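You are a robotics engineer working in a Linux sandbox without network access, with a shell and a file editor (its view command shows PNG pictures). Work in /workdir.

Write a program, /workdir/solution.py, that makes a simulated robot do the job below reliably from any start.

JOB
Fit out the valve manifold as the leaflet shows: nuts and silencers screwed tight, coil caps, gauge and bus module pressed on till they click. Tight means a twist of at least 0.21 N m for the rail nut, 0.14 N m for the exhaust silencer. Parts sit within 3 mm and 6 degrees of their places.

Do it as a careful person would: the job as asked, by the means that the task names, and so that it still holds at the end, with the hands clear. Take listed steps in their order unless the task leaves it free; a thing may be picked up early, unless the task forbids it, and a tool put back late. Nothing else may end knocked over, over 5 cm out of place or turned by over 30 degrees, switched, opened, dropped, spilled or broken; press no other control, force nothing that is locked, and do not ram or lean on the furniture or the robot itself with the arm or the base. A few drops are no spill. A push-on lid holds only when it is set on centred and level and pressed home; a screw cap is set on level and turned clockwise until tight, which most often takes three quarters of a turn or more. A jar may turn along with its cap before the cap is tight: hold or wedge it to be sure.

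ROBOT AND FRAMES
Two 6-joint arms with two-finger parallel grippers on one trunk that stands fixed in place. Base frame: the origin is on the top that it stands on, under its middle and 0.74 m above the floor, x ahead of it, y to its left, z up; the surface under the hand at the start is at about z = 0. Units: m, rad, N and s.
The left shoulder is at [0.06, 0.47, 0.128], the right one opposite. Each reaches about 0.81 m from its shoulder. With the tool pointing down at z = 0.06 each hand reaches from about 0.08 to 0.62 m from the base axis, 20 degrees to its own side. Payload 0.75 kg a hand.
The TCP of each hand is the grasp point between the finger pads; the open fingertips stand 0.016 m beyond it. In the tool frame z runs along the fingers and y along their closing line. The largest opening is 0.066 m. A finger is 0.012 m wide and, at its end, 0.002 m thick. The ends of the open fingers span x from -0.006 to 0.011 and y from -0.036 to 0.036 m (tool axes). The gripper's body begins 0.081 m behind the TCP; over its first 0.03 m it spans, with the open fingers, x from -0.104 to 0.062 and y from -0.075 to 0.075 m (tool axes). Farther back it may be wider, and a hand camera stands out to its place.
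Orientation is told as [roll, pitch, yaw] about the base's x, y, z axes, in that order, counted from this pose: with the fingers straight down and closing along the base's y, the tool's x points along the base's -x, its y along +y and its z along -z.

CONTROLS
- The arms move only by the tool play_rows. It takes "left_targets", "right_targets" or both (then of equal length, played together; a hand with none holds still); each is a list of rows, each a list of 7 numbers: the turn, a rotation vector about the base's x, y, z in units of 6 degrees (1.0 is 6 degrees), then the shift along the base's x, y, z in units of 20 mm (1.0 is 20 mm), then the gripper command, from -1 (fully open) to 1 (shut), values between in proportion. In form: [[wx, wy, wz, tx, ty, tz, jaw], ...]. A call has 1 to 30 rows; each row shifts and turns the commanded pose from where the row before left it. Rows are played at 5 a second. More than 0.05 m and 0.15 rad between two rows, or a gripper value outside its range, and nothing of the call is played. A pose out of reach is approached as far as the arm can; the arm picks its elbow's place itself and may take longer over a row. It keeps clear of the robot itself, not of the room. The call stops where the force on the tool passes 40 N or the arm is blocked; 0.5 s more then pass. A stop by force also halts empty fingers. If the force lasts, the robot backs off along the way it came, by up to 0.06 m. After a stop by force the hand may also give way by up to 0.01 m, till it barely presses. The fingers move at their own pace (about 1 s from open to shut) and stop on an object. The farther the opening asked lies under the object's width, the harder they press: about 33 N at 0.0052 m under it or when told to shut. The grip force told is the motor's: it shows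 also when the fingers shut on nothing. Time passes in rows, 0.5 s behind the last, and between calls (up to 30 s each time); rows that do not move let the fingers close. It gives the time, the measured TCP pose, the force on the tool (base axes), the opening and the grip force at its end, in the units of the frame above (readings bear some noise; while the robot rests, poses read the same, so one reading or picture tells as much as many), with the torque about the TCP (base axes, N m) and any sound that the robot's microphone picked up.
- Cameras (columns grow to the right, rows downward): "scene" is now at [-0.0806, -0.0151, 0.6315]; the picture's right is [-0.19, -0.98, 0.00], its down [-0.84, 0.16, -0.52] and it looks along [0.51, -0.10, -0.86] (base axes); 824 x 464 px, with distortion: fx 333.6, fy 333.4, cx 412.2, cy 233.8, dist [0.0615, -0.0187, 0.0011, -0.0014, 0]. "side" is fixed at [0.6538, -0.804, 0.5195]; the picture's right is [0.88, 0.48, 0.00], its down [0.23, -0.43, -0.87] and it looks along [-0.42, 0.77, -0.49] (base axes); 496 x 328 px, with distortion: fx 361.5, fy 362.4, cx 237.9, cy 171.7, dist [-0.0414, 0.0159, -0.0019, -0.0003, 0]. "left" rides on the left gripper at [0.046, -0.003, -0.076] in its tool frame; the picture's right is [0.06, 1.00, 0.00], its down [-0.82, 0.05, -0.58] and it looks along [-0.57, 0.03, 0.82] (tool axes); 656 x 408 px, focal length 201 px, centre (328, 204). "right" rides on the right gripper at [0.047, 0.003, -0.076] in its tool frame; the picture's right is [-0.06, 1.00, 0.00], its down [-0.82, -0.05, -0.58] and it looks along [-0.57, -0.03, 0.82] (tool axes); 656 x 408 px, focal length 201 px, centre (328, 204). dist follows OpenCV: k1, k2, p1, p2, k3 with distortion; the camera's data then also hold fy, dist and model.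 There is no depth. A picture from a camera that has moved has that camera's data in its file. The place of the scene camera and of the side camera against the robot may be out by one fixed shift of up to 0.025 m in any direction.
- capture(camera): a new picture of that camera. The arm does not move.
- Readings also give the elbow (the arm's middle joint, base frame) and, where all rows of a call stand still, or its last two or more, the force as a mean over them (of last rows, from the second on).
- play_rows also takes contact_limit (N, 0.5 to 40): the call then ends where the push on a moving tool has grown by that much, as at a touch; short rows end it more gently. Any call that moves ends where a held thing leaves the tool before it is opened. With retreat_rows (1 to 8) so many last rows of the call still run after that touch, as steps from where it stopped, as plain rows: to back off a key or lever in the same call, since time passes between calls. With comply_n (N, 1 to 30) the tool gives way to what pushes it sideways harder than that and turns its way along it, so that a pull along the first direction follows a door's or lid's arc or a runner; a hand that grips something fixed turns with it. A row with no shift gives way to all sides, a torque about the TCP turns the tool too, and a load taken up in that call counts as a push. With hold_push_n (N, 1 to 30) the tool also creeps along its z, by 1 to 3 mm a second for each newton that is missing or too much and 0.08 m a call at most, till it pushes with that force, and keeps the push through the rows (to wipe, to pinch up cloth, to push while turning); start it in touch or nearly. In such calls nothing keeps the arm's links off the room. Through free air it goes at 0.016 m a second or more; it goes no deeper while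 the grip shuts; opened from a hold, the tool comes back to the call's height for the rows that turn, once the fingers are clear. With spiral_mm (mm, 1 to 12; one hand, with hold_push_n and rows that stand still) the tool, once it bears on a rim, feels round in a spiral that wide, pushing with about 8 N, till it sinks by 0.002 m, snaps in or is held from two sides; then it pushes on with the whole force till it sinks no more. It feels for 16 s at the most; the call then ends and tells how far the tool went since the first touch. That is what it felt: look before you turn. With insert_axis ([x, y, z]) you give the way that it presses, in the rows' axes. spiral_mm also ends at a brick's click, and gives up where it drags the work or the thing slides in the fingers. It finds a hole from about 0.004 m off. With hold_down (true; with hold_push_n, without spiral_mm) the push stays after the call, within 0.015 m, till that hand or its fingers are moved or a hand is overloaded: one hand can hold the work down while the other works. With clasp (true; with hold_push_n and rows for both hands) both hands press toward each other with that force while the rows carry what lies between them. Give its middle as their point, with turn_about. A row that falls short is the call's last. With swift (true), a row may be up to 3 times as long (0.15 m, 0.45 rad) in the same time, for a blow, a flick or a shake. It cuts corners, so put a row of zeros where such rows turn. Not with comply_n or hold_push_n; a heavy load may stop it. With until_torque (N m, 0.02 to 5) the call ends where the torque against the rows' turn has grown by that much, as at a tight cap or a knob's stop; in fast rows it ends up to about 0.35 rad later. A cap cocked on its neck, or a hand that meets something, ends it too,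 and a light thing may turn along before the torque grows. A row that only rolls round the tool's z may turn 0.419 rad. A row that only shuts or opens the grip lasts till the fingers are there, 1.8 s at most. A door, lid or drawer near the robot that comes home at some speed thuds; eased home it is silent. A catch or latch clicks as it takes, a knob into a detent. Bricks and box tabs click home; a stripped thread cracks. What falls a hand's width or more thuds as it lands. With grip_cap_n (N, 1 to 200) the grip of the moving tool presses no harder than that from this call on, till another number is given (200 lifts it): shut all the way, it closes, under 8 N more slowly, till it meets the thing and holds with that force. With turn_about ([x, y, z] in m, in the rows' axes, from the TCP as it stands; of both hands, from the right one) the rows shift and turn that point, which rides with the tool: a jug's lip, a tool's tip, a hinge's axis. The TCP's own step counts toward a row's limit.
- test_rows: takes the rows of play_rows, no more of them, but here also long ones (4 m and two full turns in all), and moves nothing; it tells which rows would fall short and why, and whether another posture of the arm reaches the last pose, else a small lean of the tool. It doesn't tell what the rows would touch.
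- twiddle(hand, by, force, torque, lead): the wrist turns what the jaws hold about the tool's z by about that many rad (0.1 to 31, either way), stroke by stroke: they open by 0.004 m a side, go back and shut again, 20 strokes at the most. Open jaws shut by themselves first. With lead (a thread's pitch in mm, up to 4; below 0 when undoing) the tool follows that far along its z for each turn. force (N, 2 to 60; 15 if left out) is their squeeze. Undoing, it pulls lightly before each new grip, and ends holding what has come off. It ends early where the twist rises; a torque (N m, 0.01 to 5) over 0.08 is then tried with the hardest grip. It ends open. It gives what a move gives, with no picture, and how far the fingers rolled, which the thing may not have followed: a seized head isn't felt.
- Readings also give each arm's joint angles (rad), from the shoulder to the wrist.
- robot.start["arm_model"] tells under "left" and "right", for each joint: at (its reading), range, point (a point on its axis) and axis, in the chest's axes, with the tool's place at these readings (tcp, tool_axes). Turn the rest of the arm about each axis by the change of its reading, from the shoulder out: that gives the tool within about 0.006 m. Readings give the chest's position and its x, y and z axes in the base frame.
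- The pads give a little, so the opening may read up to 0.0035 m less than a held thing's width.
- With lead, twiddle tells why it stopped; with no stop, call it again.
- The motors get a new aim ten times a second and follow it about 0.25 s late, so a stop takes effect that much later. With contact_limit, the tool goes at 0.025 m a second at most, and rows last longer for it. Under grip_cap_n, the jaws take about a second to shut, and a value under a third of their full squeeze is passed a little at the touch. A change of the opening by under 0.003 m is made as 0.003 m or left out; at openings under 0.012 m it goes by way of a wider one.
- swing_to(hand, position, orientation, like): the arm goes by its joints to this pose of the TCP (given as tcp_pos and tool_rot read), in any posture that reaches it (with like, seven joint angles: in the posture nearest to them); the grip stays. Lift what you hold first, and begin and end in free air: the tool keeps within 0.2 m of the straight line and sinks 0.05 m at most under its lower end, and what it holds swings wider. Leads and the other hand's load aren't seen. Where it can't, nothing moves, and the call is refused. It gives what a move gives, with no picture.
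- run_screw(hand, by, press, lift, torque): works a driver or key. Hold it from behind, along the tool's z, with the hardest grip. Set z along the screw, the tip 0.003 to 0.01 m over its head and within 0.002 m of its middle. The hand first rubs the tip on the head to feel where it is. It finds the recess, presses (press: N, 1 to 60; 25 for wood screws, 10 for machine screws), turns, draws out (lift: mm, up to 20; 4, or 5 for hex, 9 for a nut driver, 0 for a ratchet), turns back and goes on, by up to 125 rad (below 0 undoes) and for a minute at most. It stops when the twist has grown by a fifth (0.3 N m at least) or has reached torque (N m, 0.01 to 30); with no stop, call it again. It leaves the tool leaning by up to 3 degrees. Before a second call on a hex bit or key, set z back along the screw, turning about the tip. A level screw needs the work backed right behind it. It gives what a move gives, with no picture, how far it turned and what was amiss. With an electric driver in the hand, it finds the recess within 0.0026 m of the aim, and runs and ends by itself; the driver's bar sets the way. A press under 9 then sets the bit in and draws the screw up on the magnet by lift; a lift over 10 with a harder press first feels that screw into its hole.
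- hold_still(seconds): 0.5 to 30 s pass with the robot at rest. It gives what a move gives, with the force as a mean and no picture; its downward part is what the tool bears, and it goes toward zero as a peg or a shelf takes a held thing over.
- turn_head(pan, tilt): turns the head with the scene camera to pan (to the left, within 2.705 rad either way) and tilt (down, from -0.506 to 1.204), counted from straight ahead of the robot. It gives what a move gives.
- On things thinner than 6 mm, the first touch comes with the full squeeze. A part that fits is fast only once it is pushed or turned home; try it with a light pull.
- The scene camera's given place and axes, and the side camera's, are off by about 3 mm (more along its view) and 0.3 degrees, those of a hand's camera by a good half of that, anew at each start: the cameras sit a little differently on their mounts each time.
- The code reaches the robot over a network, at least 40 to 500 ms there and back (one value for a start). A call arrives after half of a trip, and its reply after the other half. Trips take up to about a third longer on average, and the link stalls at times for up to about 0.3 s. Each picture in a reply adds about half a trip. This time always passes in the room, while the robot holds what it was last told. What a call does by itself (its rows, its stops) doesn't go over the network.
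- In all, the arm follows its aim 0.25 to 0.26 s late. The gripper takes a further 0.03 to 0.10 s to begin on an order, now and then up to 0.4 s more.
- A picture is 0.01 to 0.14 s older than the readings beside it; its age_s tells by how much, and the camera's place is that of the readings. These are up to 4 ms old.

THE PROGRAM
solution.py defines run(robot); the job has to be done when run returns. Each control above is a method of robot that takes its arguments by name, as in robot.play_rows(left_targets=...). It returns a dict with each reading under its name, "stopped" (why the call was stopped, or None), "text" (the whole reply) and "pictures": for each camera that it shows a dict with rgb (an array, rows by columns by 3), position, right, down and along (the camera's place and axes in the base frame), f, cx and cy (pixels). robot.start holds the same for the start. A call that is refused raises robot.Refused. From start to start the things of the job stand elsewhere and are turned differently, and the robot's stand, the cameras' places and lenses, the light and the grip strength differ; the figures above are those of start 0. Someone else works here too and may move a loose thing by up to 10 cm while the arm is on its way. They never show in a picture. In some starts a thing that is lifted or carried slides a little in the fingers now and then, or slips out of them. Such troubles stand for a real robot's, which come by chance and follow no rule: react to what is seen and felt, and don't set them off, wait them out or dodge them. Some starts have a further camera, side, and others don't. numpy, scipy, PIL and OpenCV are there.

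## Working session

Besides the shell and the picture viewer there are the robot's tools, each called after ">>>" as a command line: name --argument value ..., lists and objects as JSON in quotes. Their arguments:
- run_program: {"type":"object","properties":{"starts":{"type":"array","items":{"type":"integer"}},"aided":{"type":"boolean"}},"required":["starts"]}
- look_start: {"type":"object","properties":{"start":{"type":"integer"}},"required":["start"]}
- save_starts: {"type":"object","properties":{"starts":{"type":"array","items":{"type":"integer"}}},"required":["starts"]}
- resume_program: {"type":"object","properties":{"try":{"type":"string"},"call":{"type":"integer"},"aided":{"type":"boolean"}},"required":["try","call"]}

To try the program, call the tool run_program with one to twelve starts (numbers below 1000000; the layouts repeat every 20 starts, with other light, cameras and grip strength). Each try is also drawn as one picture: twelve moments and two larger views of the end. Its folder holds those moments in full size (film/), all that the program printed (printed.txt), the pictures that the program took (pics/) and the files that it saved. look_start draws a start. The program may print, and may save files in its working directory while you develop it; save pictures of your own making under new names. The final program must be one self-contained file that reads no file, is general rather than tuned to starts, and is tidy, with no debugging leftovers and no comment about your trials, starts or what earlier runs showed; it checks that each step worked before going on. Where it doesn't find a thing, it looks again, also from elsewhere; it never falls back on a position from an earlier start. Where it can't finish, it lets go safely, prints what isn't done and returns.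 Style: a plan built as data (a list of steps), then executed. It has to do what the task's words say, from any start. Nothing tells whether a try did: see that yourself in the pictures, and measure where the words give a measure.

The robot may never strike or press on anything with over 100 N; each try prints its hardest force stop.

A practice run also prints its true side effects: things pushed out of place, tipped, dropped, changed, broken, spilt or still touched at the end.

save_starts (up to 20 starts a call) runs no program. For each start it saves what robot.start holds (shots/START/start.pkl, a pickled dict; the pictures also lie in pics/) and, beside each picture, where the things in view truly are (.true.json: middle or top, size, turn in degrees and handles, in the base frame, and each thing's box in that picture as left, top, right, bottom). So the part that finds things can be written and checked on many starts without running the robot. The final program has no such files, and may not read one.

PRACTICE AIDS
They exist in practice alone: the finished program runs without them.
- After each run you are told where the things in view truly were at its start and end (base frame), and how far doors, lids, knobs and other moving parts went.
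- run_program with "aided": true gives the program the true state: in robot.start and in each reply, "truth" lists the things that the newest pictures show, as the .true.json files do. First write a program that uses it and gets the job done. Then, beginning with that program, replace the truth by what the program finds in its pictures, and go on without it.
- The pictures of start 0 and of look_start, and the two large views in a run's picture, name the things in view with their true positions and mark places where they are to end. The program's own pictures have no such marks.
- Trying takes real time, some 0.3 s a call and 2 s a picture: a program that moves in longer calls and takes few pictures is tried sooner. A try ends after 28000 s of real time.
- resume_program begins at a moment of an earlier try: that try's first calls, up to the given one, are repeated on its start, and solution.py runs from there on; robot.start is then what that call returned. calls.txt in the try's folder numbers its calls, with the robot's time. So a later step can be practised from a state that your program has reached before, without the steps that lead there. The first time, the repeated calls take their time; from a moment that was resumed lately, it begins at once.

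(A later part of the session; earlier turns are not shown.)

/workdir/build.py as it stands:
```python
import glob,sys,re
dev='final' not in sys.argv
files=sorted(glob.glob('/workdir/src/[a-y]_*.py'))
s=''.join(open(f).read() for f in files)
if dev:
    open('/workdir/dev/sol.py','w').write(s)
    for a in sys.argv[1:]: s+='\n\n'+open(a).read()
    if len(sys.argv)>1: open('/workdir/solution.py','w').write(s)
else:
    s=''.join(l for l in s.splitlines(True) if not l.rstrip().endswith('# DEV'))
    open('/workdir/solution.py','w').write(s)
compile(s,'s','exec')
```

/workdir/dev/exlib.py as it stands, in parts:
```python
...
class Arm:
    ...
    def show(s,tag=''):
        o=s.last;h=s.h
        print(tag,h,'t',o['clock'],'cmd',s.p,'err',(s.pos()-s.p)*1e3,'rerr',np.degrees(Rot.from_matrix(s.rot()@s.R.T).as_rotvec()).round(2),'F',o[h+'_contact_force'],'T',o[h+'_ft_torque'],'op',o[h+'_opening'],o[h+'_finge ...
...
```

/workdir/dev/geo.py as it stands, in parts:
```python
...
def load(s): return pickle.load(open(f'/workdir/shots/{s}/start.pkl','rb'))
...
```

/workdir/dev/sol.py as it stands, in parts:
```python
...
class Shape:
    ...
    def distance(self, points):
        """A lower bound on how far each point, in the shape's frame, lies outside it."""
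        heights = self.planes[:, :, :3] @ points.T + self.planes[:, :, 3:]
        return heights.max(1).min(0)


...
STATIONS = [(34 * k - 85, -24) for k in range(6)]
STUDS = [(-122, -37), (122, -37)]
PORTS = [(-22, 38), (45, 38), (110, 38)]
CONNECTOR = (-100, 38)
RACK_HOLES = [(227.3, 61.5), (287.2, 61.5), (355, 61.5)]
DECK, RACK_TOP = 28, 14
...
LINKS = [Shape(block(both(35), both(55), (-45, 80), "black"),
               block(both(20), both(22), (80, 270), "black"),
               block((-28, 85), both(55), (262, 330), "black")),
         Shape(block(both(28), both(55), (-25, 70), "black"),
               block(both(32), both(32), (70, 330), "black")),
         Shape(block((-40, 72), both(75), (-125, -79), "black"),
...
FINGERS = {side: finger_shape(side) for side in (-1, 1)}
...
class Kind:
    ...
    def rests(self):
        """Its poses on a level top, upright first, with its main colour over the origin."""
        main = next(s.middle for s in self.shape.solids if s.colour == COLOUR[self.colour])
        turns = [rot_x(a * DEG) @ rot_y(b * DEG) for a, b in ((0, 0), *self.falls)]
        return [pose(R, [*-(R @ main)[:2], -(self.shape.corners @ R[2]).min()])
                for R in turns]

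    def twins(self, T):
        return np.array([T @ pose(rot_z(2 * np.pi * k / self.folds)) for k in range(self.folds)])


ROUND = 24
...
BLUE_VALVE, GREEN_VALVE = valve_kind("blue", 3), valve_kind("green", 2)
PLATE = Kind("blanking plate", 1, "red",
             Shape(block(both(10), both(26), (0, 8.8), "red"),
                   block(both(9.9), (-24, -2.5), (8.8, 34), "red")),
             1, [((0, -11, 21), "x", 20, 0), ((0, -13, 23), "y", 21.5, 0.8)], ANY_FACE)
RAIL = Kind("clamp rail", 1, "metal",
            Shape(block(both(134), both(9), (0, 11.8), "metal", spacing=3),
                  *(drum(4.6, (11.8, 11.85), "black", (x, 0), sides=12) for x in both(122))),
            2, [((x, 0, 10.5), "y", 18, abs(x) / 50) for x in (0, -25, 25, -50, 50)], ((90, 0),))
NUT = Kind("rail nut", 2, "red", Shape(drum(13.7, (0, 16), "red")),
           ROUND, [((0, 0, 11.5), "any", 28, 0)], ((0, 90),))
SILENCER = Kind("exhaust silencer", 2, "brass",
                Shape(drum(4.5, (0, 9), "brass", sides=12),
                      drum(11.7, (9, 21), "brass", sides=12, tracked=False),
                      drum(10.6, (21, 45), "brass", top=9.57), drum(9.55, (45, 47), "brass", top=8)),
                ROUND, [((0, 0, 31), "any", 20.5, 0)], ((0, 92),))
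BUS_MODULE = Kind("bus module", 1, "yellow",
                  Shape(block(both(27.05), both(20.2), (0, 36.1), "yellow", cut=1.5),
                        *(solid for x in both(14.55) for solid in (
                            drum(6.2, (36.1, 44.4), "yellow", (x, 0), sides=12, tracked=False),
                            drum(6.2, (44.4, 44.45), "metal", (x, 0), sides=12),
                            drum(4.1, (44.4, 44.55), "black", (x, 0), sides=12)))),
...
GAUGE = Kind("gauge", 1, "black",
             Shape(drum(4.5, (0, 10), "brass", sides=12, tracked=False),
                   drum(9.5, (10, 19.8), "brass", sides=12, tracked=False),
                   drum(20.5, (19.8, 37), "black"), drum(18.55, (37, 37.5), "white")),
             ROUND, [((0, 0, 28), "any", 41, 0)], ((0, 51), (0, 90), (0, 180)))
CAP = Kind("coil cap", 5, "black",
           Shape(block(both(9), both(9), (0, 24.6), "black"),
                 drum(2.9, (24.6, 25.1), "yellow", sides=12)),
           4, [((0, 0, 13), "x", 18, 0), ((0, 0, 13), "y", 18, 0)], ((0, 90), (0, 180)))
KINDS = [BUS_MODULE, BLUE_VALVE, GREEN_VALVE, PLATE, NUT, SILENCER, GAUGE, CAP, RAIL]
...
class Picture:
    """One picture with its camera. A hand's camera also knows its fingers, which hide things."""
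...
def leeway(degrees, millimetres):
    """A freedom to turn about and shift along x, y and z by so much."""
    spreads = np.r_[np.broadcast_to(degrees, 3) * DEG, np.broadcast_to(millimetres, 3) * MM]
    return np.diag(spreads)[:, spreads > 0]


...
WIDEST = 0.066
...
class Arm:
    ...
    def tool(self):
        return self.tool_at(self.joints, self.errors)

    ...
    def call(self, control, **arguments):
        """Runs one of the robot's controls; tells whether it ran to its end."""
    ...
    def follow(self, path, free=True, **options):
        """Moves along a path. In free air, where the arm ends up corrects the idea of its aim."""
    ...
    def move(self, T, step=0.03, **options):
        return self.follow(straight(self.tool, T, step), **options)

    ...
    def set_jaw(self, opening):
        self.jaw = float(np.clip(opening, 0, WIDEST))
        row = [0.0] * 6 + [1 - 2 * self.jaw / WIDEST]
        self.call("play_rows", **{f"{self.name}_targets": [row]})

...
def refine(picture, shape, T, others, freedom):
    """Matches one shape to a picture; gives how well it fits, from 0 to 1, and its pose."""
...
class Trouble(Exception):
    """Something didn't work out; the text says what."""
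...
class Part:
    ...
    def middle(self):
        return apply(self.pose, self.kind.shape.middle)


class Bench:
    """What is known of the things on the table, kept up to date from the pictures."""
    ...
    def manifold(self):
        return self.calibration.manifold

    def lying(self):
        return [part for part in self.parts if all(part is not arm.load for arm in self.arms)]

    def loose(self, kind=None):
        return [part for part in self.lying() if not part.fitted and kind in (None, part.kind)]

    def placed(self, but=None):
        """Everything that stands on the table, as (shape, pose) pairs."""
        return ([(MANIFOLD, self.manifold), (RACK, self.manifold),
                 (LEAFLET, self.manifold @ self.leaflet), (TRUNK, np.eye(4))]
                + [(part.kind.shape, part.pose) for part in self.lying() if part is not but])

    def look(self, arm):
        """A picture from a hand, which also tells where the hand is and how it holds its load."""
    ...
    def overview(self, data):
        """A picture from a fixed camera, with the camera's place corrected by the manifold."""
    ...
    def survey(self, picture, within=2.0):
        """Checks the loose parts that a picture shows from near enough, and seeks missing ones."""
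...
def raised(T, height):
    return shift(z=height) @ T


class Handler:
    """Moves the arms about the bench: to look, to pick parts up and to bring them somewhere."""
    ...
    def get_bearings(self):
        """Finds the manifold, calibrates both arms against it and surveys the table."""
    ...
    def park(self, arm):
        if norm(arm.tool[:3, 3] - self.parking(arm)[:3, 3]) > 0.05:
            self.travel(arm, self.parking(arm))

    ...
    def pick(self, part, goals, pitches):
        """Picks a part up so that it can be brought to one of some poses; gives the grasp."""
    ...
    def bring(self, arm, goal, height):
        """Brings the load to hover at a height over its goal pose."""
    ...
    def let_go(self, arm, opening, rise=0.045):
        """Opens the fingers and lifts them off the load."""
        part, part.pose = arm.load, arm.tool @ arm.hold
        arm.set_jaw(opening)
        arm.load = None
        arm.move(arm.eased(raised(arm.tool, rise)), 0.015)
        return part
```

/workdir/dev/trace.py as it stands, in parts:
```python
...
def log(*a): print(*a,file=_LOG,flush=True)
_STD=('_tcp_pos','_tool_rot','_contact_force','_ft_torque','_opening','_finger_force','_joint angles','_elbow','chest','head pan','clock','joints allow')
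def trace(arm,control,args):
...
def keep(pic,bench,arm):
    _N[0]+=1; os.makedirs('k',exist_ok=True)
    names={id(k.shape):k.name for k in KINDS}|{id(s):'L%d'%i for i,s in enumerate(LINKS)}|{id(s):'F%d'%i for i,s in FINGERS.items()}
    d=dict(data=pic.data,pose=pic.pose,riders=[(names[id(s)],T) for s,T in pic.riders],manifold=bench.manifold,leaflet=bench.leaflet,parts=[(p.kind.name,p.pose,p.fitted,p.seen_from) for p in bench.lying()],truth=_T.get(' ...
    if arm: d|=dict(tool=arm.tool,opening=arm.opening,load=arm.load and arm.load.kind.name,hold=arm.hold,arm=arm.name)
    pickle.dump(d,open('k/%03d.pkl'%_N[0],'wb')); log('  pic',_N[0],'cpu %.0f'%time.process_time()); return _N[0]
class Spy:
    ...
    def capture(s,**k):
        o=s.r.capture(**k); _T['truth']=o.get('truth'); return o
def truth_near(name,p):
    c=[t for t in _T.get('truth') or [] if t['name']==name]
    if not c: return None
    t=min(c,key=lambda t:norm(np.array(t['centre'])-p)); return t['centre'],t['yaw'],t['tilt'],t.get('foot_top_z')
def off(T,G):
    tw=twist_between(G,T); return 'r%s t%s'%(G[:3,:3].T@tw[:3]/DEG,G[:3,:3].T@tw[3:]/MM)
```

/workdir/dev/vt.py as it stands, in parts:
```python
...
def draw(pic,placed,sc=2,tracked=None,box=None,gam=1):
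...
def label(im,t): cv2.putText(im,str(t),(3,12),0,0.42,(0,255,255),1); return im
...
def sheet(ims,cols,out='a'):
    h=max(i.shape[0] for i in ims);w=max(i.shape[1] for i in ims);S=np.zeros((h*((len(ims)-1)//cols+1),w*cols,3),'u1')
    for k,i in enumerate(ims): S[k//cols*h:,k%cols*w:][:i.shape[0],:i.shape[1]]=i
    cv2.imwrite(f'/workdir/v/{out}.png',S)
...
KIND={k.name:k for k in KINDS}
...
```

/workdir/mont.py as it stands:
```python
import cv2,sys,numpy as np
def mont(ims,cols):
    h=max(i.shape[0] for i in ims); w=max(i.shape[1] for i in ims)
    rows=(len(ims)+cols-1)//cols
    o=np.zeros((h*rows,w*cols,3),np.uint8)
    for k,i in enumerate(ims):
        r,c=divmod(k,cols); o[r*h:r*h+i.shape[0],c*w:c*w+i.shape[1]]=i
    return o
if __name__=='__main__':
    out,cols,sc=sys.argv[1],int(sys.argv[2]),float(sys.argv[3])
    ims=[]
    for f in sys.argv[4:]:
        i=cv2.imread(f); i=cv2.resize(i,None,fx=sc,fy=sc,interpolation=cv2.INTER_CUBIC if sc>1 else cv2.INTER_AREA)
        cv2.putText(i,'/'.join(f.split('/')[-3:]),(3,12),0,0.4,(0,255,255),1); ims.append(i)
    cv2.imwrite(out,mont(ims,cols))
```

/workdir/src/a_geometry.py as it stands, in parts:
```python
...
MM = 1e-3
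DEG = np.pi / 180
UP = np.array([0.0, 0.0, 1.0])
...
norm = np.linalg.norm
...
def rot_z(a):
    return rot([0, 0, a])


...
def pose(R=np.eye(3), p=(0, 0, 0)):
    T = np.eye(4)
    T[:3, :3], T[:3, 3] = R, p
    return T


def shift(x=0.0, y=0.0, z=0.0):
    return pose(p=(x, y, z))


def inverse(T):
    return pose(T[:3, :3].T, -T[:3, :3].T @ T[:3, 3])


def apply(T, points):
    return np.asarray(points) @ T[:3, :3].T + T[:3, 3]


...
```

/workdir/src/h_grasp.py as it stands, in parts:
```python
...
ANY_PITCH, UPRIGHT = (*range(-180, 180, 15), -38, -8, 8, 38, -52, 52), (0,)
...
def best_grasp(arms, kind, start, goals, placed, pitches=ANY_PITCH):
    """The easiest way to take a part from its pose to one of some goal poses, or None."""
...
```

>>> run_program --starts '[43,45,49,52]' --aided true

```text
start 43: the program crashed; ended at 99 s after 33 calls; force stops 0; side effects: none; picture: runs/009_start43/film.png
truly, at the start (base frame, m): blue valve middle [0.13, -0.028, 0.019], turned -140.0 degrees; green valve middle [0.47, 0.143, 0.019], turned 168.0 degrees; blue valve middle [0.31, 0.238, 0.019], turned 15.0 degrees; blanking plate middle [0.423, 0.36, 0.017], turned -79.0 degrees; green valve middle [0.251, 0.245, 0.019], turned 174.0 degrees; blue valve middle [0.416, 0.234, 0.019], turned 92.0 degrees; clamp rail middle [0.419, 0.054, 0.006], turned -93.0 degrees; coil cap middle [0.455, -0.212, 0.013], turned -100.0 degrees; coil cap middle [0.185, -0.108, 0.013], turned -1.0 degrees; coil cap middle [0.262, -0.29, 0.013], turned 60.0 degrees; coil cap middle [0.039, -0.301, 0.013], turned 127.0 degrees; coil cap middle [0.376, -0.062, 0.013], turned -123.0 degrees; rail nut middle [0.132, 0.113, 0.008], turned -173.0 degrees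; rail nut middle [0.052, 0.143, 0.008], turned 33.0 degrees; exhaust silencer middle [0.122, -0.212, 0.024], turned -50.0 degrees; exhaust silencer middle [0.213, -0.328, 0.024], turned 140.0 degrees
truly, at the end (base frame, m): blue valve middle [0.13, -0.028, 0.019], turned -140.0 degrees; green valve middle [0.47, 0.143, 0.019], turned 168.0 degrees; blue valve middle [0.311, 0.195, 0.01], turned -142.0 degrees; blanking plate middle [0.423, 0.36, 0.017], turned -79.0 degrees; green valve middle [0.251, 0.245, 0.019], turned 174.0 degrees; blue valve middle [0.416, 0.234, 0.019], turned 92.0 degrees; clamp rail middle [0.419, 0.054, 0.006], turned -93.0 degrees; coil cap middle [0.455, -0.212, 0.013], turned -100.0 degrees; coil cap middle [0.185, -0.108, 0.013], turned -1.0 degrees; coil cap middle [0.262, -0.29, 0.013], turned 60.0 degrees; coil cap middle [0.039, -0.301, 0.013], turned 127.0 degrees; coil cap middle [0.376, -0.062, 0.013], turned -123.0 degrees; rail nut middle [0.132, 0.113, 0.008], turned -173.0 degrees; rail nut middle [0.052, 0.143, 0.008], turned 33.0 degrees; exhaust silencer middle [0.122, -0.212, 0.024], turned -50.0 degrees; exhaust silencer middle [0.213, -0.328, 0.024], turned 140.0 degrees
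Traceback (most recent call last):
  File "solution.py", line 1573, in run
    G=h.bring(arm,g.goal,0.012); log('  hover',off(arm.tool@arm.hold,G),truth_near(kind.name,arm.tool[:3,3]))
  File "solution.py", line 1517, in bring
    self.travel(arm, raised(goal, height + 5 * MM) @ inverse(arm.hold))
    ~~~~~~~~~~~^^^^^^^^^^^^^^^^^^^^^^^^^^^^^^^^^^^^^^^^^^^^^^^^^^^^^^^^
  File "solution.py", line 1473, in travel
    raise Trouble(f"the {arm.name} arm was stopped on its way")
<run_path>.Trouble: the left arm was stopped on its way

start 45: the program ran to its end; ended at 224 s after 101 calls; force stops 1, the hardest at 48 N; side effects: none; picture: runs/009_start45/film.png
truly, at the start (base frame, m): blue valve middle [0.34, 0.506, 0.019], turned 72.0 degrees; green valve middle [0.447, 0.319, 0.019], turned -45.0 degrees; blue valve middle [0.328, 0.57, 0.019], turned -154.0 degrees; blanking plate middle [0.446, 0.212, 0.017], turned 44.0 degrees; green valve middle [0.152, 0.157, 0.019], turned -60.0 degrees; blue valve middle [0.161, 0.296, 0.019], turned 98.0 degrees; clamp rail middle [0.448, 0.021, 0.006], turned -94.0 degrees; coil cap middle [0.247, -0.182, 0.013], turned -108.0 degrees; coil cap middle [0.396, -0.204, 0.013], turned -10.0 degrees; coil cap middle [0.16, -0.215, 0.013], turned 96.0 degrees; coil cap middle [0.219, -0.258, 0.013], turned 39.0 degrees; coil cap middle [0.28, -0.223, 0.013], turned -9.0 degrees; rail nut middle [0.427, 0.384, 0.008], turned -77.0 degrees; rail nut middle [0.362, 0.435, 0.008], turned 79.0 degrees; exhaust silencer middle [0.124, 0.004, 0.024], turned 136.0 degrees; exhaust silencer middle [0.385, -0.069, 0.024], turned 145.0 degrees
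truly, at the end (base frame, m): blue valve middle [0.265, 0.117, 0.047], turned -90.0 degrees; green valve middle [0.265, 0.151, 0.047], turned -90.0 degrees; blue valve middle [0.265, 0.185, 0.047], turned -90.0 degrees; blanking plate middle [0.265, 0.083, 0.045], turned -90.0 degrees; green valve middle [0.152, 0.157, 0.019], turned -60.0 degrees; blue valve middle [0.161, 0.296, 0.019], turned 98.0 degrees; clamp rail middle [0.448, 0.021, 0.006], turned -94.0 degrees; coil cap middle [0.247, -0.182, 0.013], turned -108.0 degrees; coil cap middle [0.396, -0.204, 0.013], turned -10.0 degrees; coil cap middle [0.16, -0.215, 0.013], turned 96.0 degrees; coil cap middle [0.219, -0.258, 0.013], turned 39.0 degrees; coil cap middle [0.28, -0.223, 0.013], turned -9.0 degrees; rail nut middle [0.427, 0.384, 0.008], turned -77.0 degrees; rail nut middle [0.362, 0.435, 0.008], turned 79.0 degrees; exhaust silencer middle [0.124, 0.004, 0.024], turned 136.0 degrees; exhaust silencer middle [0.385, -0.069, 0.024], turned 145.0 degrees

start 49: the program ran to its end; ended at 183 s after 90 calls; force stops 1, the hardest at 44 N; side effects: none; picture: runs/009_start49/film.png
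truly, at the start (base frame, m): blue valve middle [0.588, 0.506, 0.019], turned 161.0 degrees; green valve middle [0.339, 0.313, 0.019], turned -34.0 degrees; blue valve middle [0.225, 0.539, 0.019], turned -67.0 degrees; blanking plate middle [0.489, 0.499, 0.017], turned -157.0 degrees; green valve middle [0.274, 0.314, 0.019], turned -104.0 degrees; blue valve middle [0.386, 0.421, 0.019], turned 11.0 degrees; clamp rail middle [0.49, -0.121, 0.006], turned 69.0 degrees; coil cap middle [0.437, 0.058, 0.013], turned 63.0 degrees; coil cap middle [0.235, -0.108, 0.013], turned 161.0 degrees; coil cap middle [0.18, -0.092, 0.013], turned -139.0 degrees; coil cap middle [0.324, -0.238, 0.013], turned 91.0 degrees; coil cap middle [0.079, -0.159, 0.013], turned 155.0 degrees; rail nut middle [0.45, 0.308, 0.008], turned -23.0 degrees; rail nut middle [0.146, 0.236, 0.008], turned -161.0 degrees; exhaust silencer middle [0.461, 0.187, 0.024], turned -116.0 degrees; exhaust silencer middle [0.32, -0.085, 0.024], turned 0.0 degrees
truly, at the end (base frame, m): blue valve middle [0.315, 0.117, 0.047], turned -90.0 degrees; green valve middle [0.339, 0.313, 0.019], turned -34.0 degrees; blue valve middle [0.225, 0.539, 0.019], turned -67.0 degrees; blanking plate middle [0.315, 0.083, 0.045], turned -90.0 degrees; green valve middle [0.315, 0.151, 0.047], turned -90.0 degrees; blue valve middle [0.315, 0.185, 0.047], turned -90.0 degrees; clamp rail middle [0.49, -0.121, 0.006], turned 69.0 degrees; coil cap middle [0.437, 0.058, 0.013], turned 63.0 degrees; coil cap middle [0.235, -0.108, 0.013], turned 161.0 degrees; coil cap middle [0.18, -0.092, 0.013], turned -139.0 degrees; coil cap middle [0.324, -0.238, 0.013], turned 91.0 degrees; coil cap middle [0.079, -0.159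, 0.013], turned 155.0 degrees; rail nut middle [0.45, 0.308, 0.008], turned -23.0 degrees; rail nut middle [0.146, 0.236, 0.008], turned -161.0 degrees; exhaust silencer middle [0.461, 0.187, 0.024], turned -116.0 degrees; exhaust silencer middle [0.32, -0.085, 0.024], turned 0.0 degrees

start 52: the program ran to its end; ended at 214 s after 84 calls; force stops 0; side effects: none; picture: runs/009_start52/film.png
truly, at the start (base frame, m): blue valve middle [0.354, 0.221, 0.019], turned 18.0 degrees; green valve middle [0.419, 0.256, 0.019], turned 101.0 degrees; blue valve middle [0.267, 0.314, 0.019], turned 175.0 degrees; blanking plate middle [0.177, 0.102, 0.017], turned 163.0 degrees; green valve middle [0.496, 0.387, 0.019], turned -82.0 degrees; blue valve middle [0.392, 0.327, 0.019], turned -95.0 degrees; clamp rail middle [0.466, 0.029, 0.006], turned -72.0 degrees; coil cap middle [0.408, -0.224, 0.013], turned 155.0 degrees; coil cap middle [0.089, -0.178, 0.013], turned 2.0 degrees; coil cap middle [0.234, -0.283, 0.013], turned -62.0 degrees; coil cap middle [0.484, -0.156, 0.013], turned -39.0 degrees; coil cap middle [0.108, -0.133, 0.013], turned 53.0 degrees; rail nut middle [0.04, 0.212, 0.008], turned 86.0 degrees; rail nut middle [0.554, 0.252, 0.008], turned -135.0 degrees; exhaust silencer middle [0.205, -0.144, 0.024], turned 118.0 degrees; exhaust silencer middle [0.02, -0.271, 0.024], turned -129.0 degrees
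truly, at the end (base frame, m): blue valve middle [0.354, 0.221, 0.019], turned 18.0 degrees; green valve middle [0.419, 0.256, 0.019], turned 101.0 degrees; blue valve middle [0.265, 0.017, 0.047], turned -90.0 degrees; blanking plate middle [0.177, 0.102, 0.017], turned 163.0 degrees; green valve middle [0.265, 0.051, 0.047], turned -90.0 degrees; blue valve middle [0.265, 0.085, 0.047], turned -90.0 degrees; clamp rail middle [0.466, 0.029, 0.006], turned -72.0 degrees; coil cap middle [0.408, -0.224, 0.013], turned 155.0 degrees; coil cap middle [0.089, -0.178, 0.013], turned 2.0 degrees; coil cap middle [0.234, -0.283, 0.013], turned -62.0 degrees; coil cap middle [0.484, -0.156, 0.013], turned -39.0 degrees; coil cap middle [0.108, -0.133, 0.013], turned 53.0 degrees; rail nut middle [0.04, 0.212, 0.008], turned 86.0 degrees; rail nut middle [0.554, 0.252, 0.008], turned -135.0 degrees; exhaust silencer middle [0.205, -0.144, 0.024], turned 118.0 degrees; exhaust silencer middle [0.02, -0.271, 0.024], turned -129.0 degrees
```

```bash
cd /workdir; sed -n '/found/,$p' runs/009_start45/log.txt | cut -c1-330 | head -125; echo; tail -5 runs/009_start43/log.txt
```

```text
  found bus module 0.77 [318.2 321.8  43.2] lean 180
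  found blue valve 0.74 [338.6 512.   -1.3] lean 0
  found blue valve 0.73 [326.3 575.9  -1.3] lean 0
  found blue valve 0.66 [161.2 300.2  -1.4] lean 0
  found green valve 0.89 [154.  161.2  -1.3] lean 0
  found green valve 0.77 [447.1 325.7  -1.3] lean 0
  found blanking plate 0.79 [446.9 219.2  -1.3] lean 0
  found rail nut 0.82 [427.9 391.6  -1.3] lean 0
  found rail nut 0.80 [362.3 442.   -1.3] lean 0
  found exhaust silencer 0.90 [127.    7.8  -1.3] lean 0
  found exhaust silencer 0.89 [388.  -63.3  -1.3] lean 0
  found gauge 0.89 [ 242.7 -340.8   -1.3] lean 0
  found coil cap 0.88 [ 251.2 -177.1   -1.3] lean 0
  found coil cap 0.86 [ 284.8 -218.1   -1.3] lean 0
  found coil cap 0.85 [ 223.9 -254.2   -1.3] lean 0
  found coil cap 0.83 [ 164.7 -211.6   -1.3] lean 0
  found coil cap 0.83 [ 400.9 -198.6   -1.3] lean 0
  found clamp rail 0.71 [450.7  27.4  -1.3] lean 0
===== blue valve
82.8 l  n8 tool [325.1 574.3  73.9] F [0. 1. 7.] Mz -0.05 op 66.0/0
  pic 12 cpu 23
  check blue valve 0.83 d=0.14 [324.1 576.7  -1.5] moved [-2.2  0.7 -0.2] lean 0
  check blue valve 0.61 d=0.15 [336.6 511.8  -1.5] moved [-2.  -0.2 -0.2] lean 0
  check rail nut 0.54 d=0.20 [359.3 438.4  12.8] moved [-3.  -3.6 14.1] lean 90
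86.1 l  n5 tool [325.2 576.2  26.4] F [2. 0. 6.] Mz -0.03 op 66.0/0
87.0 l  n1 tool [324.1 577.6  25.3] F [ 8.  5. -2.] Mz 0.00 op 66.0/0
87.8 l  n1 tool [324.6 576.4  25.7] F [12.  7. -4.] Mz -0.05 op 66.0/0
  pick miss [ 0.5 -0.2  0.2] cost 0.8
89.4 l  n1 tool [324.5 576.2  25.8] F [9. 6. 1.] Mz -0.03 op 51.2/33 left_mean force: [10.49, 5.4, -0.97] right_mean force: [4.61, 0.44, 0.05]
93.9 l  n19 tool [267.2 191.1  71.6] F [ 2. -1.  5.] Mz -0.02 op 51.2/32
  load sup 0.93 ext 225 change [-0.1  0.3 -0.3] [-0.4  0.4  0.7]
  hand sup 0.96 ext 311 innov [-0.2  0.1 -0. ] [ 0.4  0.2 -0.3] sd [1.1 0.8 0.8]
  pic 13 cpu 25
95.0 l  n1 tool [267.2 190.1  66.7] F [ 1. -1.  5.] Mz 0.06 op 51.2/33
95.9 l  n1 tool [266.9 189.7  66.6] F [ 7. -7. -1.] Mz 0.00 op 51.2/33
  load sup 0.90 ext 224 change [-0.2  0.1 -0.1] [-0.   0.   0.2]
  hand sup 0.96 ext 305 innov [-0.1  0.1 -0. ] [0.2 0.3 0.3] sd [1.  0.7 0.7]
  pic 14 cpu 25
  hover r[ 0.  -0.1 -0.1] t[ 0.2  0.5 11.7] ([0.266, 0.185, 0.06], -90.0, 0, [0.041, 0.079])
97.6 l  n4 tool [266.  190.1  53.2] F [ 3. -3. 16.] Mz -0.10 op 51.2/33
  down r[-0.1  0.  -0.2] t[-0.2 -0.2 -1.7]
  load sup 0.92 ext 190 change [ 0.  -0.7  0.2] [-0.4 -0.1 -0.1]
  hand sup 0.88 ext 279 innov [-0.1  0.3 -0. ] [0.6 0.2 1. ] sd [0.8 0.5 0.7]
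  pic 15 cpu 25
  down r[-0.1  0.7 -0.4] t[-0.6 -0.  -1.4] ([0.265, 0.185, 0.047], -90.0, 0, [0.028, 0.066])
115.0 l  n3 hold_push_n=10 spiral_mm=3 insert_axis=[0, 0, -1] tool [264.9 190.1  52.8] F [ 4.  0. 16.] Mz -0.20 op 51.2/33 left_mean force: [-2.04, 3.5, 13.44] right_mean force: [2.84, 0.19, 0.02] the left tool went since the first touch: [-0.0007, -0.0004, -0.0007]
  press r[ 2.  -0.2  0.6] t[ 0.   0.2 -1.9]
  load sup 0.91 ext 211 change [-0.9 -0.8  0.7] [-0.5  0.  -1.5]
  hand sup 0.94 ext 243 innov [-0.1  0.  -0. ] [ 0.3 -0.1  0.1] sd [0.8 0.5 0.7]
  pic 16 cpu 25
  press r[ 1.1  0.7 -0.1] t[-0.5  0.2 -0.3] ([0.265, 0.185, 0.047], -90.0, 1, [0.028, 0.067])
116.4 l  n1 tool [265.  187.7  52.2] F [ 2. -1.  5.] Mz -0.01 op 62.0/0 left_mean force: [2.37, -0.22, 7.26] right_mean force: [2.5, 0.21, -0.03]
117.6 l  n3 tool [263.8 184.9  95.4] F [ 2.  0. -8.] Mz -0.01 op 62.0/0
  hand sup 0.98 ext 323 innov [ 0.   0.  -0.1] [-0.  -0.1  0.4] sd [1.8 1.3 1. ]
  pic 17 cpu 25
  placed 0.74 r[ 0.3  0.4 -0.1] t[-0.7  0.  -1.5] ([0.265, 0.185, 0.047], -90.0, 0, [0.028, 0.066]) [265.5 190.1  26.7]
===== green valve
124.0 l  n24 tool [446.4 325.1  76.1] F [3. 1. 5.] Mz -0.02 op 66.0/0
  hand sup 0.72 ext 124 innov [ 0.5  0.1 -0.1] [0.5 0.2 0.1] sd [4.9 4.5 7. ]
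  pic 18 cpu 26
  check green valve 0.70 d=0.14 [447.1 325.5  -1.6] moved [ 1.1 -0.4 -0.3] lean 0
  check rail nut 0.56 d=0.15 [425.5 391.1  -0.6] moved [-1.1 -0.7  0.7] lean 0
127.1 l  n5 tool [446.2 325.3  25.7] F [ 4. -1.  6.] Mz -0.01 op 66.0/0
128.0 l  n1 tool [446.6 325.1  25.3] F [-12.   4.   1.] Mz 0.00 op 66.0/0
  pick miss [-0.4 -0.5 -0.1] cost 0.8
129.8 l  n1 tool [447.5 325.3  25.3] F [-7.  2.  2.] Mz -0.07 op 51.2/33 left_mean force: [-8.83, 2.46, 1.69] right_mean force: [1.67, 0.01, -0.07]
133.3 l  n14 tool [265.2 156.8  72.9] F [ 2. -2.  5.] Mz -0.01 op 51.2/33
  load sup 0.79 ext 221 change [0.6 0.2 0.1] [ 0.1 -0.   0.7]
  hand sup 0.93 ext 442 innov [ 0.  -0.1  0.1] [-0.3 -0.2 -0.5] sd [0.9 0.5 0.6]
  pic 19 cpu 28
134.5 l  n1 tool [265.6 156.2  65.3] F [ 1. -0.  5.] Mz 0.02 op 51.2/32
  load sup 0.66 ext 222 change [ 0.2 -0.1  0.1] [-0.  -0.1  0.1]
  hand sup 0.89 ext 452 innov [ 0.1 -0.2  0. ] [-0.3  0.1 -0.4] sd [0.8 0.5 0.6]
  pic 20 cpu 28
  hover r[-0.4  0.  -0.2] t[-0.5 -0.2 10.8] ([0.265, 0.152, 0.058], -90.0, 1, [0.039, 0.078])
136.3 l  n4 tool [264.9 155.1  53.5] F [ 3. -2. 16.] Mz -0.12 op 51.2/33
  down r[0.2 0.  0. ] t[ 0.6 -0.3 -0.9]
  load sup 0.56 ext 188 change [-0.1 -0.8 -0.1] [-0.4 -0.   0. ]
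  hand sup 0.93 ext 441 innov [-0.1 -0.   0.1] [0.2 0.1 0.4] sd [0.6 0.5 0.5]
  pic 21 cpu 28
  down r[0.2 0.  0.1] t[ 0.6 -0.2 -0.8] ([0.265, 0.151, 0.047], -89.0, 1, [0.028, 0.067])
138.5 l  n5 tool [265.6 154.8  52.7] F [-0.  1. -1.] Mz -0.03 op 51.2/34 stops so far: 1, the hardest at 48 N stopped in row 5 (left hand): the force on the tool passed its limit at 48 N (the readings are from after the stop); the commanded pose is now the measured one
  press r[ 0.6 -0.7 -0. ] t[ 1.3  0.6 -1.7]
  load sup 0.54 ext 190 change [ 0.7 -0.3 -0.4] [-0.1 -0.2 -0.8]
  hand sup 0.87 ext 453 innov [-0.   0.   0.1] [-0.3  0.1  0. ] sd [0.6 0.6 0.5]
  pic 22 cpu 28
  press r[ 0.6 -0.7 -0. ] t[ 1.3  0.5 -1.7] ([0.265, 0.151, 0.047], -90.0, 0, [0.028, 0.066])
139.7 l  n1 tool [265.5 154.8  52.7] F [-1. -1.  1.] Mz 0.01 op 51.2/33 stops so far: 1, the hardest at 48 N
140.7 l  n1 tool [266.2 155.2  52.8] F [ 1. -2.  2.] Mz -0.02 op 62.0/0 left_mean force: [0.8, -1.53, 1.6] right_mean force: [2.51, 0.06, 2.77] stops so far: 1, the hardest at 48 N
142.0 l  n3 tool [267.2 153.6 102.4] F [  0.   0. -10.] Mz 0.00 op 62.0/0 stops so far: 1, the hardest at 48 N
  hand sup 0.92 ext 487 innov [-0.  -0.1 -0. ] [-0.1 -0.1  0. ] sd [1.6 0.8 0.8]
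  pic 23 cpu 28
  placed 0.64 r[ 0.6 -0.8  0.7] t[ 0.9  0.1 -1.3] ([0.265, 0.151, 0.047], -90.0, 0, [0.028, 0.066]) [265.6 155.8  26.7]
===== blue valve
146.1 l  n14 tool [336.3 508.   79.3] F [ 2. -1.  6.] Mz -0.01 op 66.0/0 stops so far: 1, the hardest at 48 N
  pic 24 cpu 29
  check blue valve 0.64 d=0.14 [337.4 511.3  -1.5] moved [ 2.5 -0.3  0.1] lean 0
  found rail nut 0.62 [360.2 436.7  12.5] lean 90
149.4 l  n5 tool [336.5 511.1  25. ] F [2. 0. 6.] Mz -0.02 op 66.0/0 stops so far: 1, the hardest at 48 N
150.4 l  n1 tool [336.1 511.   24.3] F [-10.  -1.  -1.] Mz 0.02 op 66.0/0 stops so far: 1, the hardest at 48 N
151.2 l  n1 tool [336.4 511.   24.8] F [-10.  -0.  -2.] Mz 0.04 op 66.0/0 stops so far: 1, the hardest at 48 N
  pick miss [-1.1 -0.2 -0.8] cost 0.9
152.8 l  n1 tool [336.9 511.   25.9] F [-9. -1. -1.] Mz -0.01 op 51.2/33 left_mean force: [-9.98, -1.35, -0.21] right_mean force: [1.06, -0.06, 0.91] stops so far: 1, the hardest at 48 N
159.5 l  n30 tool [276.3 131.7 134. ] F [-8. 13. -5.] Mz 0.04 op 51.2/32 stops so far: 1, the hardest at 48 N
161.0 l  n4 tool [267.5 122.3  70.8] F [ 1. -2.  4.] Mz -0.07 op 51.2/33 stops so far: 1, the hardest at 48 N
  load sup 0.89 ext 221 change [-0.2  0.2 -0. ] [-0.1  0.1  0.9]
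  hand sup 0.94 ext 346 innov [-0.1 -0.  -0.1] [ 0.   0.2 -0.9] sd [1.  0.5 0.7]
  pic 25 cpu 30
162.3 l  n1 tool [266.4 122.2  63.2] F [0. 1. 4.] Mz 0.01 op 51.2/33 stops so far: 1, the hardest at 48 N
163.1 l  n1 tool [266.2 121.7  64.5] F [  9. -15.  -2.] Mz -0.04 op 51.2/33 stops so far: 1, the hardest at 48 N
  load sup 0.86 ext 223 change [-0.2  0.  -0.1] [-0.   0.1  0.3]
  hand sup 0.96 ext 331 innov [-0.2 -0.1 -0. ] [0.1 0.1 0.5] sd [1.  0.4 0.7]
  pic 26 cpu 30
  hover r[-0.  -0.1  0.2] t[ 0.4  0.2 10.6] ([0.265, 0.116, 0.059], -90.0, 0, [0.04, 0.078])
164.8 l  n4 tool [266.  122.4  52.8] F [ 2. -2. 12.] Mz -0.04 op 51.2/33 stops so far: 1, the hardest at 48 N
  down r[ 0.  -0.1 -0.5] t[-0.3 -0.1 -1.2]
  load sup 0.92 ext 189 change [-0.  -0.8  0.3] [-0.3  0.  -0.1]
  hand sup 0.92 ext 299 innov [-0.   0.3  0.1] [0.5 0.1 0.7] sd [0.8 0.3 0.6]
  pic 27 cpu 31
  down r[-0.   0.6 -0.8] t[-0.6 -0.  -1.1] ([0.265, 0.117, 0.047], -90.0, 0, [0.028, 0.066])
182.1 l  n3 hold_push_n=10 spiral_mm=3 insert_axis=[0, 0, -1] tool [265.4 122.7  52.4] F [ 8. -3. 14.] Mz -0.07 op 51.2/33 left_mean force: [-0.22, 0.29, 12.69] right_mean force: [0.42, 0.03, 0.17] the left tool went since the first touch: [-0.0007, -0.0001, -0.0003] stops so far: 1, the hardest at 48 N
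  press r[ 0.7 -0.1  0.1] t[-0.3 -0.2 -1.5]
  load sup 0.89 ext 195 change [-0.3 -1.   0. ] [-0.4  0.  -0.7]
  hand sup 0.92 ext 308 innov [0.  0.2 0. ] [0.3 0.  0.7] sd [0.8 0.3 0.7]
  pic 28 cpu 31

93.7 l  n1 tool [312.8 237.3  26.1] F [-3.  1. -9.] Mz -0.04 op 66.0/0
94.6 l  n1 tool [314.3 236.8  26.5] F [ 4. -4. -6.] Mz 0.01 op 66.0/0
  pick miss [ 0.5 -0.9 -0.1] cost 0.8
96.2 l  n1 tool [314.9 237.   27.1] F [ 4. -5.  1.] Mz 0.00 op 51.0/30 left_mean force: [3.33, -4.17, -1.32] right_mean force: [4.38, 0.53, -0.18]
98.8 l  n22 tool [311.  211.3 136.9] F [ 0. -2.  1.] Mz 0.03 op 0.0/17 stopped in row 7 (left hand): the held thing left the tool; the commanded pose is now the measured one
```

```bash
cd /workdir
cat >> dev/vt.py <<'EOF'
SH={k.name:k.shape for k in KINDS}|{'L%d'%i:s for i,s in enumerate(LINKS)}|{'F%d'%i:s for i,s in FINGERS.items()}
def kept(run,n):
    f=glob.glob(f'/workdir/runs/{run}/k/{n:03d}.pkl')[0]
    d=pickle.load(open(f,'rb'));pic=Picture(d['data']);pic.pose=d['pose'];pic.riders=[(SH[s],T) for s,T in d['riders']];pic.d=d;pic.name=f.split('start')[1].replace('/k/',':')[:-4]
    b=Bench([],d['manifold'],d['manifold']@d['leaflet']);b.parts=[Part(KIND[n],T,sf,fi) for n,T,fi,sf in d['parts']];pic.b=b;return pic
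sol.log=print;sol.keep=lambda *a:0
EOF
sed -i "s/'joints allow')/'joints allow','_mean force','stops so far')/" dev/trace.py
cat > dev/show.py <<'EOF'
from vt import *
# show.py scale cols run:n[:x0,y0,x1,y1] ...
sc=float(sys.argv[1]);ims=[]
for a in sys.argv[3:]:
    a=a.split(':');raw=a[0].startswith('-');a[0]=a[0].lstrip('-')
    r=a[0] if '_' in a[0] else sorted(glob.glob(f'/workdir/runs/*_start{a[0]}'))[-1].split('/')[-1]
    for n in a[1].split(','):
        pic=kept(r,int(n));pl=pic.b.placed()
        if pic.d.get('load'): pic.riders=pic.riders[:2];pl.append((SH[pic.d['load']],pic.d['tool']@pic.d['hold']))
        ims.append(label(draw(pic,[] if raw else pl,sc,box=eval(a[2]) if len(a)>2 else None),pic.name))
sheet(ims,int(sys.argv[2]))
EOF
cd dev; python show.py 1.1 2 45:12,18,19,23
```

```text
(no output)
```

View /workdir/v/a.png

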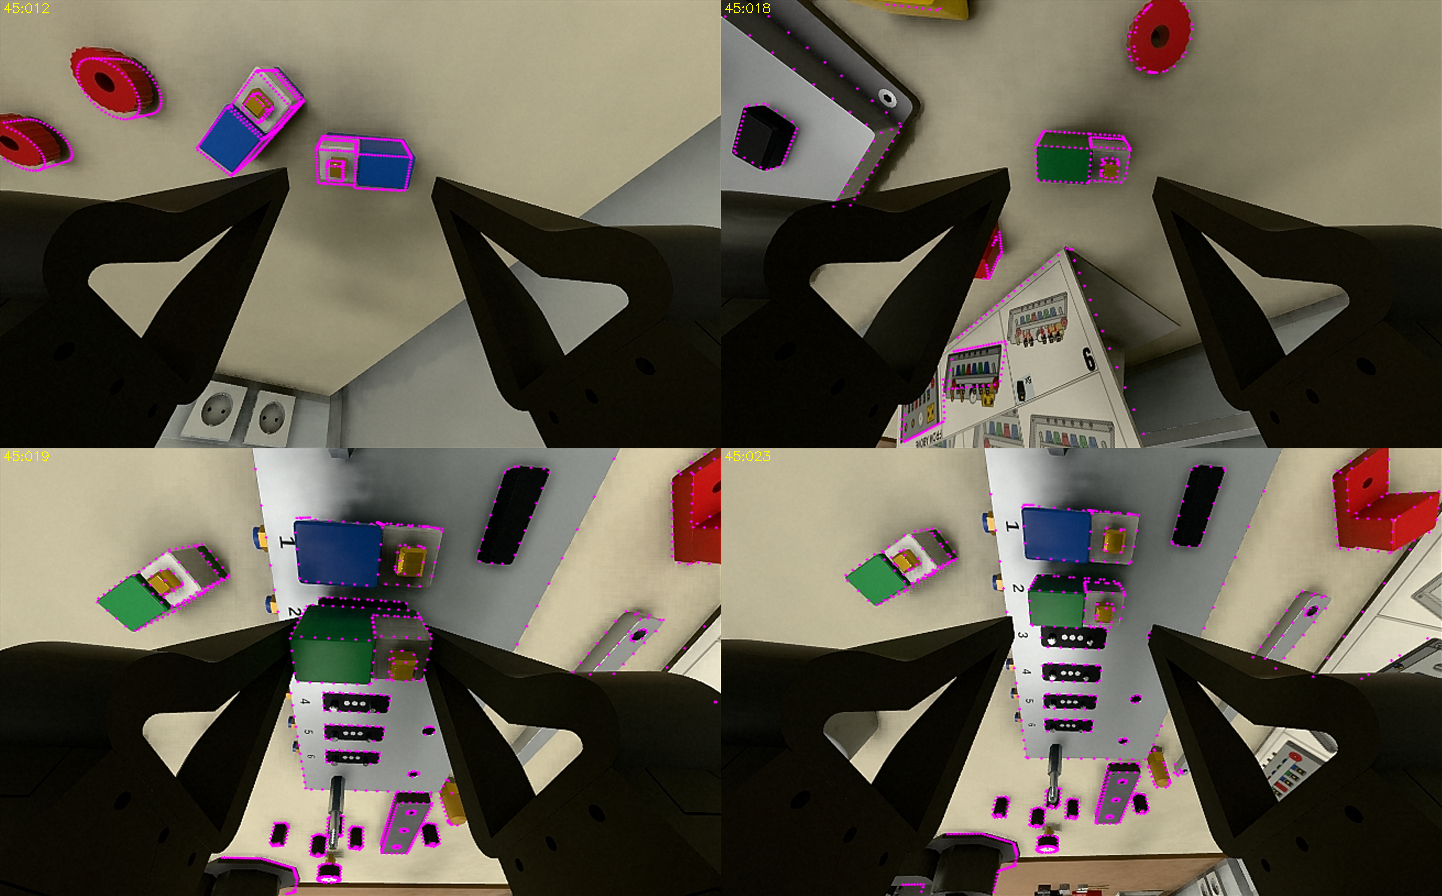

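```bash
cd /workdir; cat >> src/h_grasp.py <<'EOF'


def free_spots(arms, kind, placed, level):
    """Some clear places on the table: between the arms, and in easy reach of each."""
    grid = np.mgrid[0.1:0.5:0.02, -0.44:0.45:0.02, level:level + 1].reshape(3, -1).T
    probes = grid + UP * 4 * MM
    room = np.min([shape.distance(apply(inverse(T), probes)) for shape, T in placed], axis=0)
    cramped = 3 * np.maximum(0.055 - room + min(kind.shape.radius, 0.05), 0)
    ranges = np.array([norm((grid - arm.shoulder)[:, :2], axis=1) for arm in arms])
    for cost in (ranges.max(0), *(np.abs(ranges - 0.38) + 0.2 * np.abs(grid[:, 1]))):
        cost = np.where(room > 0.04, cost + cramped, np.inf)
        for _ in range(3):
            if np.isfinite(cost.min()):
                spot = grid[cost.argmin()]
                cost[norm(grid - spot, axis=1) < 0.07] = np.inf
                yield shift(*spot)


def stopover(arms, part, goals, placed, pitches, stands):
    """The best of some groups of poses in which to set a part down for a new grip, and its cost."""
    best = np.inf, None
    for poses in stands:
        first = best_grasp(arms, part.kind, part.pose, poses, placed)
        if first and first.cost < best[0]:
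            second = best_grasp(arms, part.kind, first.goal, goals, placed, pitches)
            if second and first.cost + second.cost < best[0]:
                best = first.cost + second.cost, part.kind.twins(first.goal)
    return best
EOF
cat > dev/ex3.py <<'EOF'
def seat_at(xy,z): return shift(xy[0]*MM,xy[1]*MM,z*MM)
VAL=[(k,seat_at(STATIONS[n],DECK),12,'set') for n,k in enumerate((BLUE_VALVE,GREEN_VALVE,BLUE_VALVE,PLATE,GREEN_VALVE,BLUE_VALVE))]
A=VAL+[(RAIL,seat_at((0,-37),DECK+34),36,'set')]+[(NUT,seat_at(s,DECK+46),24,'screw') for s in STUDS]
B=[(SILENCER,seat_at(p,DECK-9),18,'screw') for p in PORTS[1:]]+[(BUS_MODULE,seat_at(CONNECTOR,DECK),17,'press'),(GAUGE,seat_at(PORTS[0],DECK-10),18,'press')]
C=[(CAP,seat_at((STATIONS[k][0],-9),DECK+30),17,'press') for k in (0,1,2,4,5)]
def goals_of(kind,G): return G[None] if kind.folds==ROUND else kind.twins(G)
def do(h,kind,seat,rise,how):
    b=h.bench; pitches=UPRIGHT if how=='screw' else ANY_PITCH
    if not b.loose(kind):
        for arm in h.arms: h.park(arm)
        b.ruled_out=[];b.survey(b.overview(h.robot.capture(camera='scene')['pictures']['scene']))
        if not b.loose(kind): raise Trouble('none')
    goals=goals_of(kind,b.manifold@seat)
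    r=[(best_grasp(h.arms,kind,p.pose,goals,b.placed(p),pitches),p) for p in b.loose(kind)]
    gr,part=min(r,key=lambda x:x[0].cost if x[0] else 99)
    if not gr or gr.cost>4:
        if kind in(SILENCER,GAUGE):
            stands=[b.manifold@seat_at(p,z-9) for ps,z in((PORTS,DECK),(RACK_HOLES,RACK_TOP)) for p in ps]
            stands=[T[None] for T in stands if all(norm(p.middle[:2]-T[:2,3])>0.03 for p in b.lying())]
        else: stands=[np.array([s@pose(rot_z(a*DEG))@kind.rests[0] for a in range(0,360//kind.folds,30)]) for s in free_spots(h.arms,kind,b.placed(part),b.manifold[2,3])]
        c,via=stopover(h.arms,part,goals,b.placed(part),pitches,stands); log('  stopover',c,via is not None and via[0][:3,3]/MM)
        if via is not None:
            g=h.pick(part,goals_of(kind,via[0]),ANY_PITCH); arm=g.arm
            G=h.bring(arm,g.goal,0.018); arm.move(raised(G,-0.0025)@inverse(arm.hold),0.004,free=False); log('  down',off(arm.tool@arm.hold,G))
            h.let_go(arm,g.drop_opening); b.survey(b.look(arm),0.2);log(truth_near(kind.name,G[:3,3]))
    g=h.pick(part,goals,pitches); arm=g.arm; seat=inverse(b.manifold)@g.goal
    def state(t): log('  '+t,off(arm.tool@arm.hold,b.manifold@seat),truth_near(kind.name,arm.tool[:3,3]))
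    G=h.bring(arm,g.goal,rise*MM); state('hover')
    arm.move(raised(G,-0.003)@inverse(arm.hold),0.004,free=False,contact_limit=12); state('down')
    b.look(arm); state('down')
    if (arm.tool@arm.hold)[2,3]-G[2,3]>5*MM:
        arm.call('play_rows',**{arm.name+'_targets':[[0.]*6+[1.]]*2},hold_push_n=10,spiral_mm=3,insert_axis=[0,0,-1]);arm.aim=arm.reading
        b.look(arm); state('spiral')
    if how=='press':
        T=arm.tool
        for d in (2,4,6,8,10,12):
            ok=arm.follow([raised(T,-d*MM)],free=False); state('press%d'%d)
            if not ok or 'click' in arm.reply['text'] or arm.force[2]>33: break
        log(list(arm.reply)); b.look(arm); state('pressed'); arm.follow([arm.tool],free=False)
    if how=='screw':
        hold=arm.tool@arm.hold
        for k in range(4):
            arm.call('twiddle',hand=arm.name,by=12,force=25,torque=0.3,lead=1.25); arm.aim=arm.reading
            arm.load=None;b.look(arm); log(truth_near(kind.name,G[:3,3]))
            if k==0: log(list(arm.reply))
            if k and ('tight' in arm.reply['text'] or 'twist' in arm.reply['text']): break
        arm.load=part;arm.hold=inverse(arm.tool)@hold
    h.let_go(arm,max(g.drop_opening,arm.opening)); part.fitted=True
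    pic=b.look(arm);G=b.manifold@seat
    sc,T=refine(pic,kind.shape,part.pose,b.placed(part),leeway(3,3)); part.pose=T
    log('  placed %.2f'%sc,off(T,G),truth_near(kind.name,G[:3,3]),G[:3,3]/MM)
def run(robot):
    robot=Spy(robot); h=Handler(robot); h.get_bearings(); b=h.bench
    for step in (A+C[:2] if b.manifold[0,3]<0.31 else B+VAL[:2]+C[:2]):
        for attempt in range(3):
            log('=====',step[0].name,attempt)
            try: do(h,*step); break
            except Trouble as e:
                log('TROUBLE',e)
                for arm in h.arms:
                    if arm.load and arm.opening<0.005: b.parts.remove(arm.load); arm.load=None; arm.set_jaw(WIDEST); b.survey(b.look(arm),0.35)
                    elif arm.load: return
    for arm in h.arms: h.park(arm)
EOF
python build.py dev/trace.py dev/ex3.py
```

```text
(no output)
```

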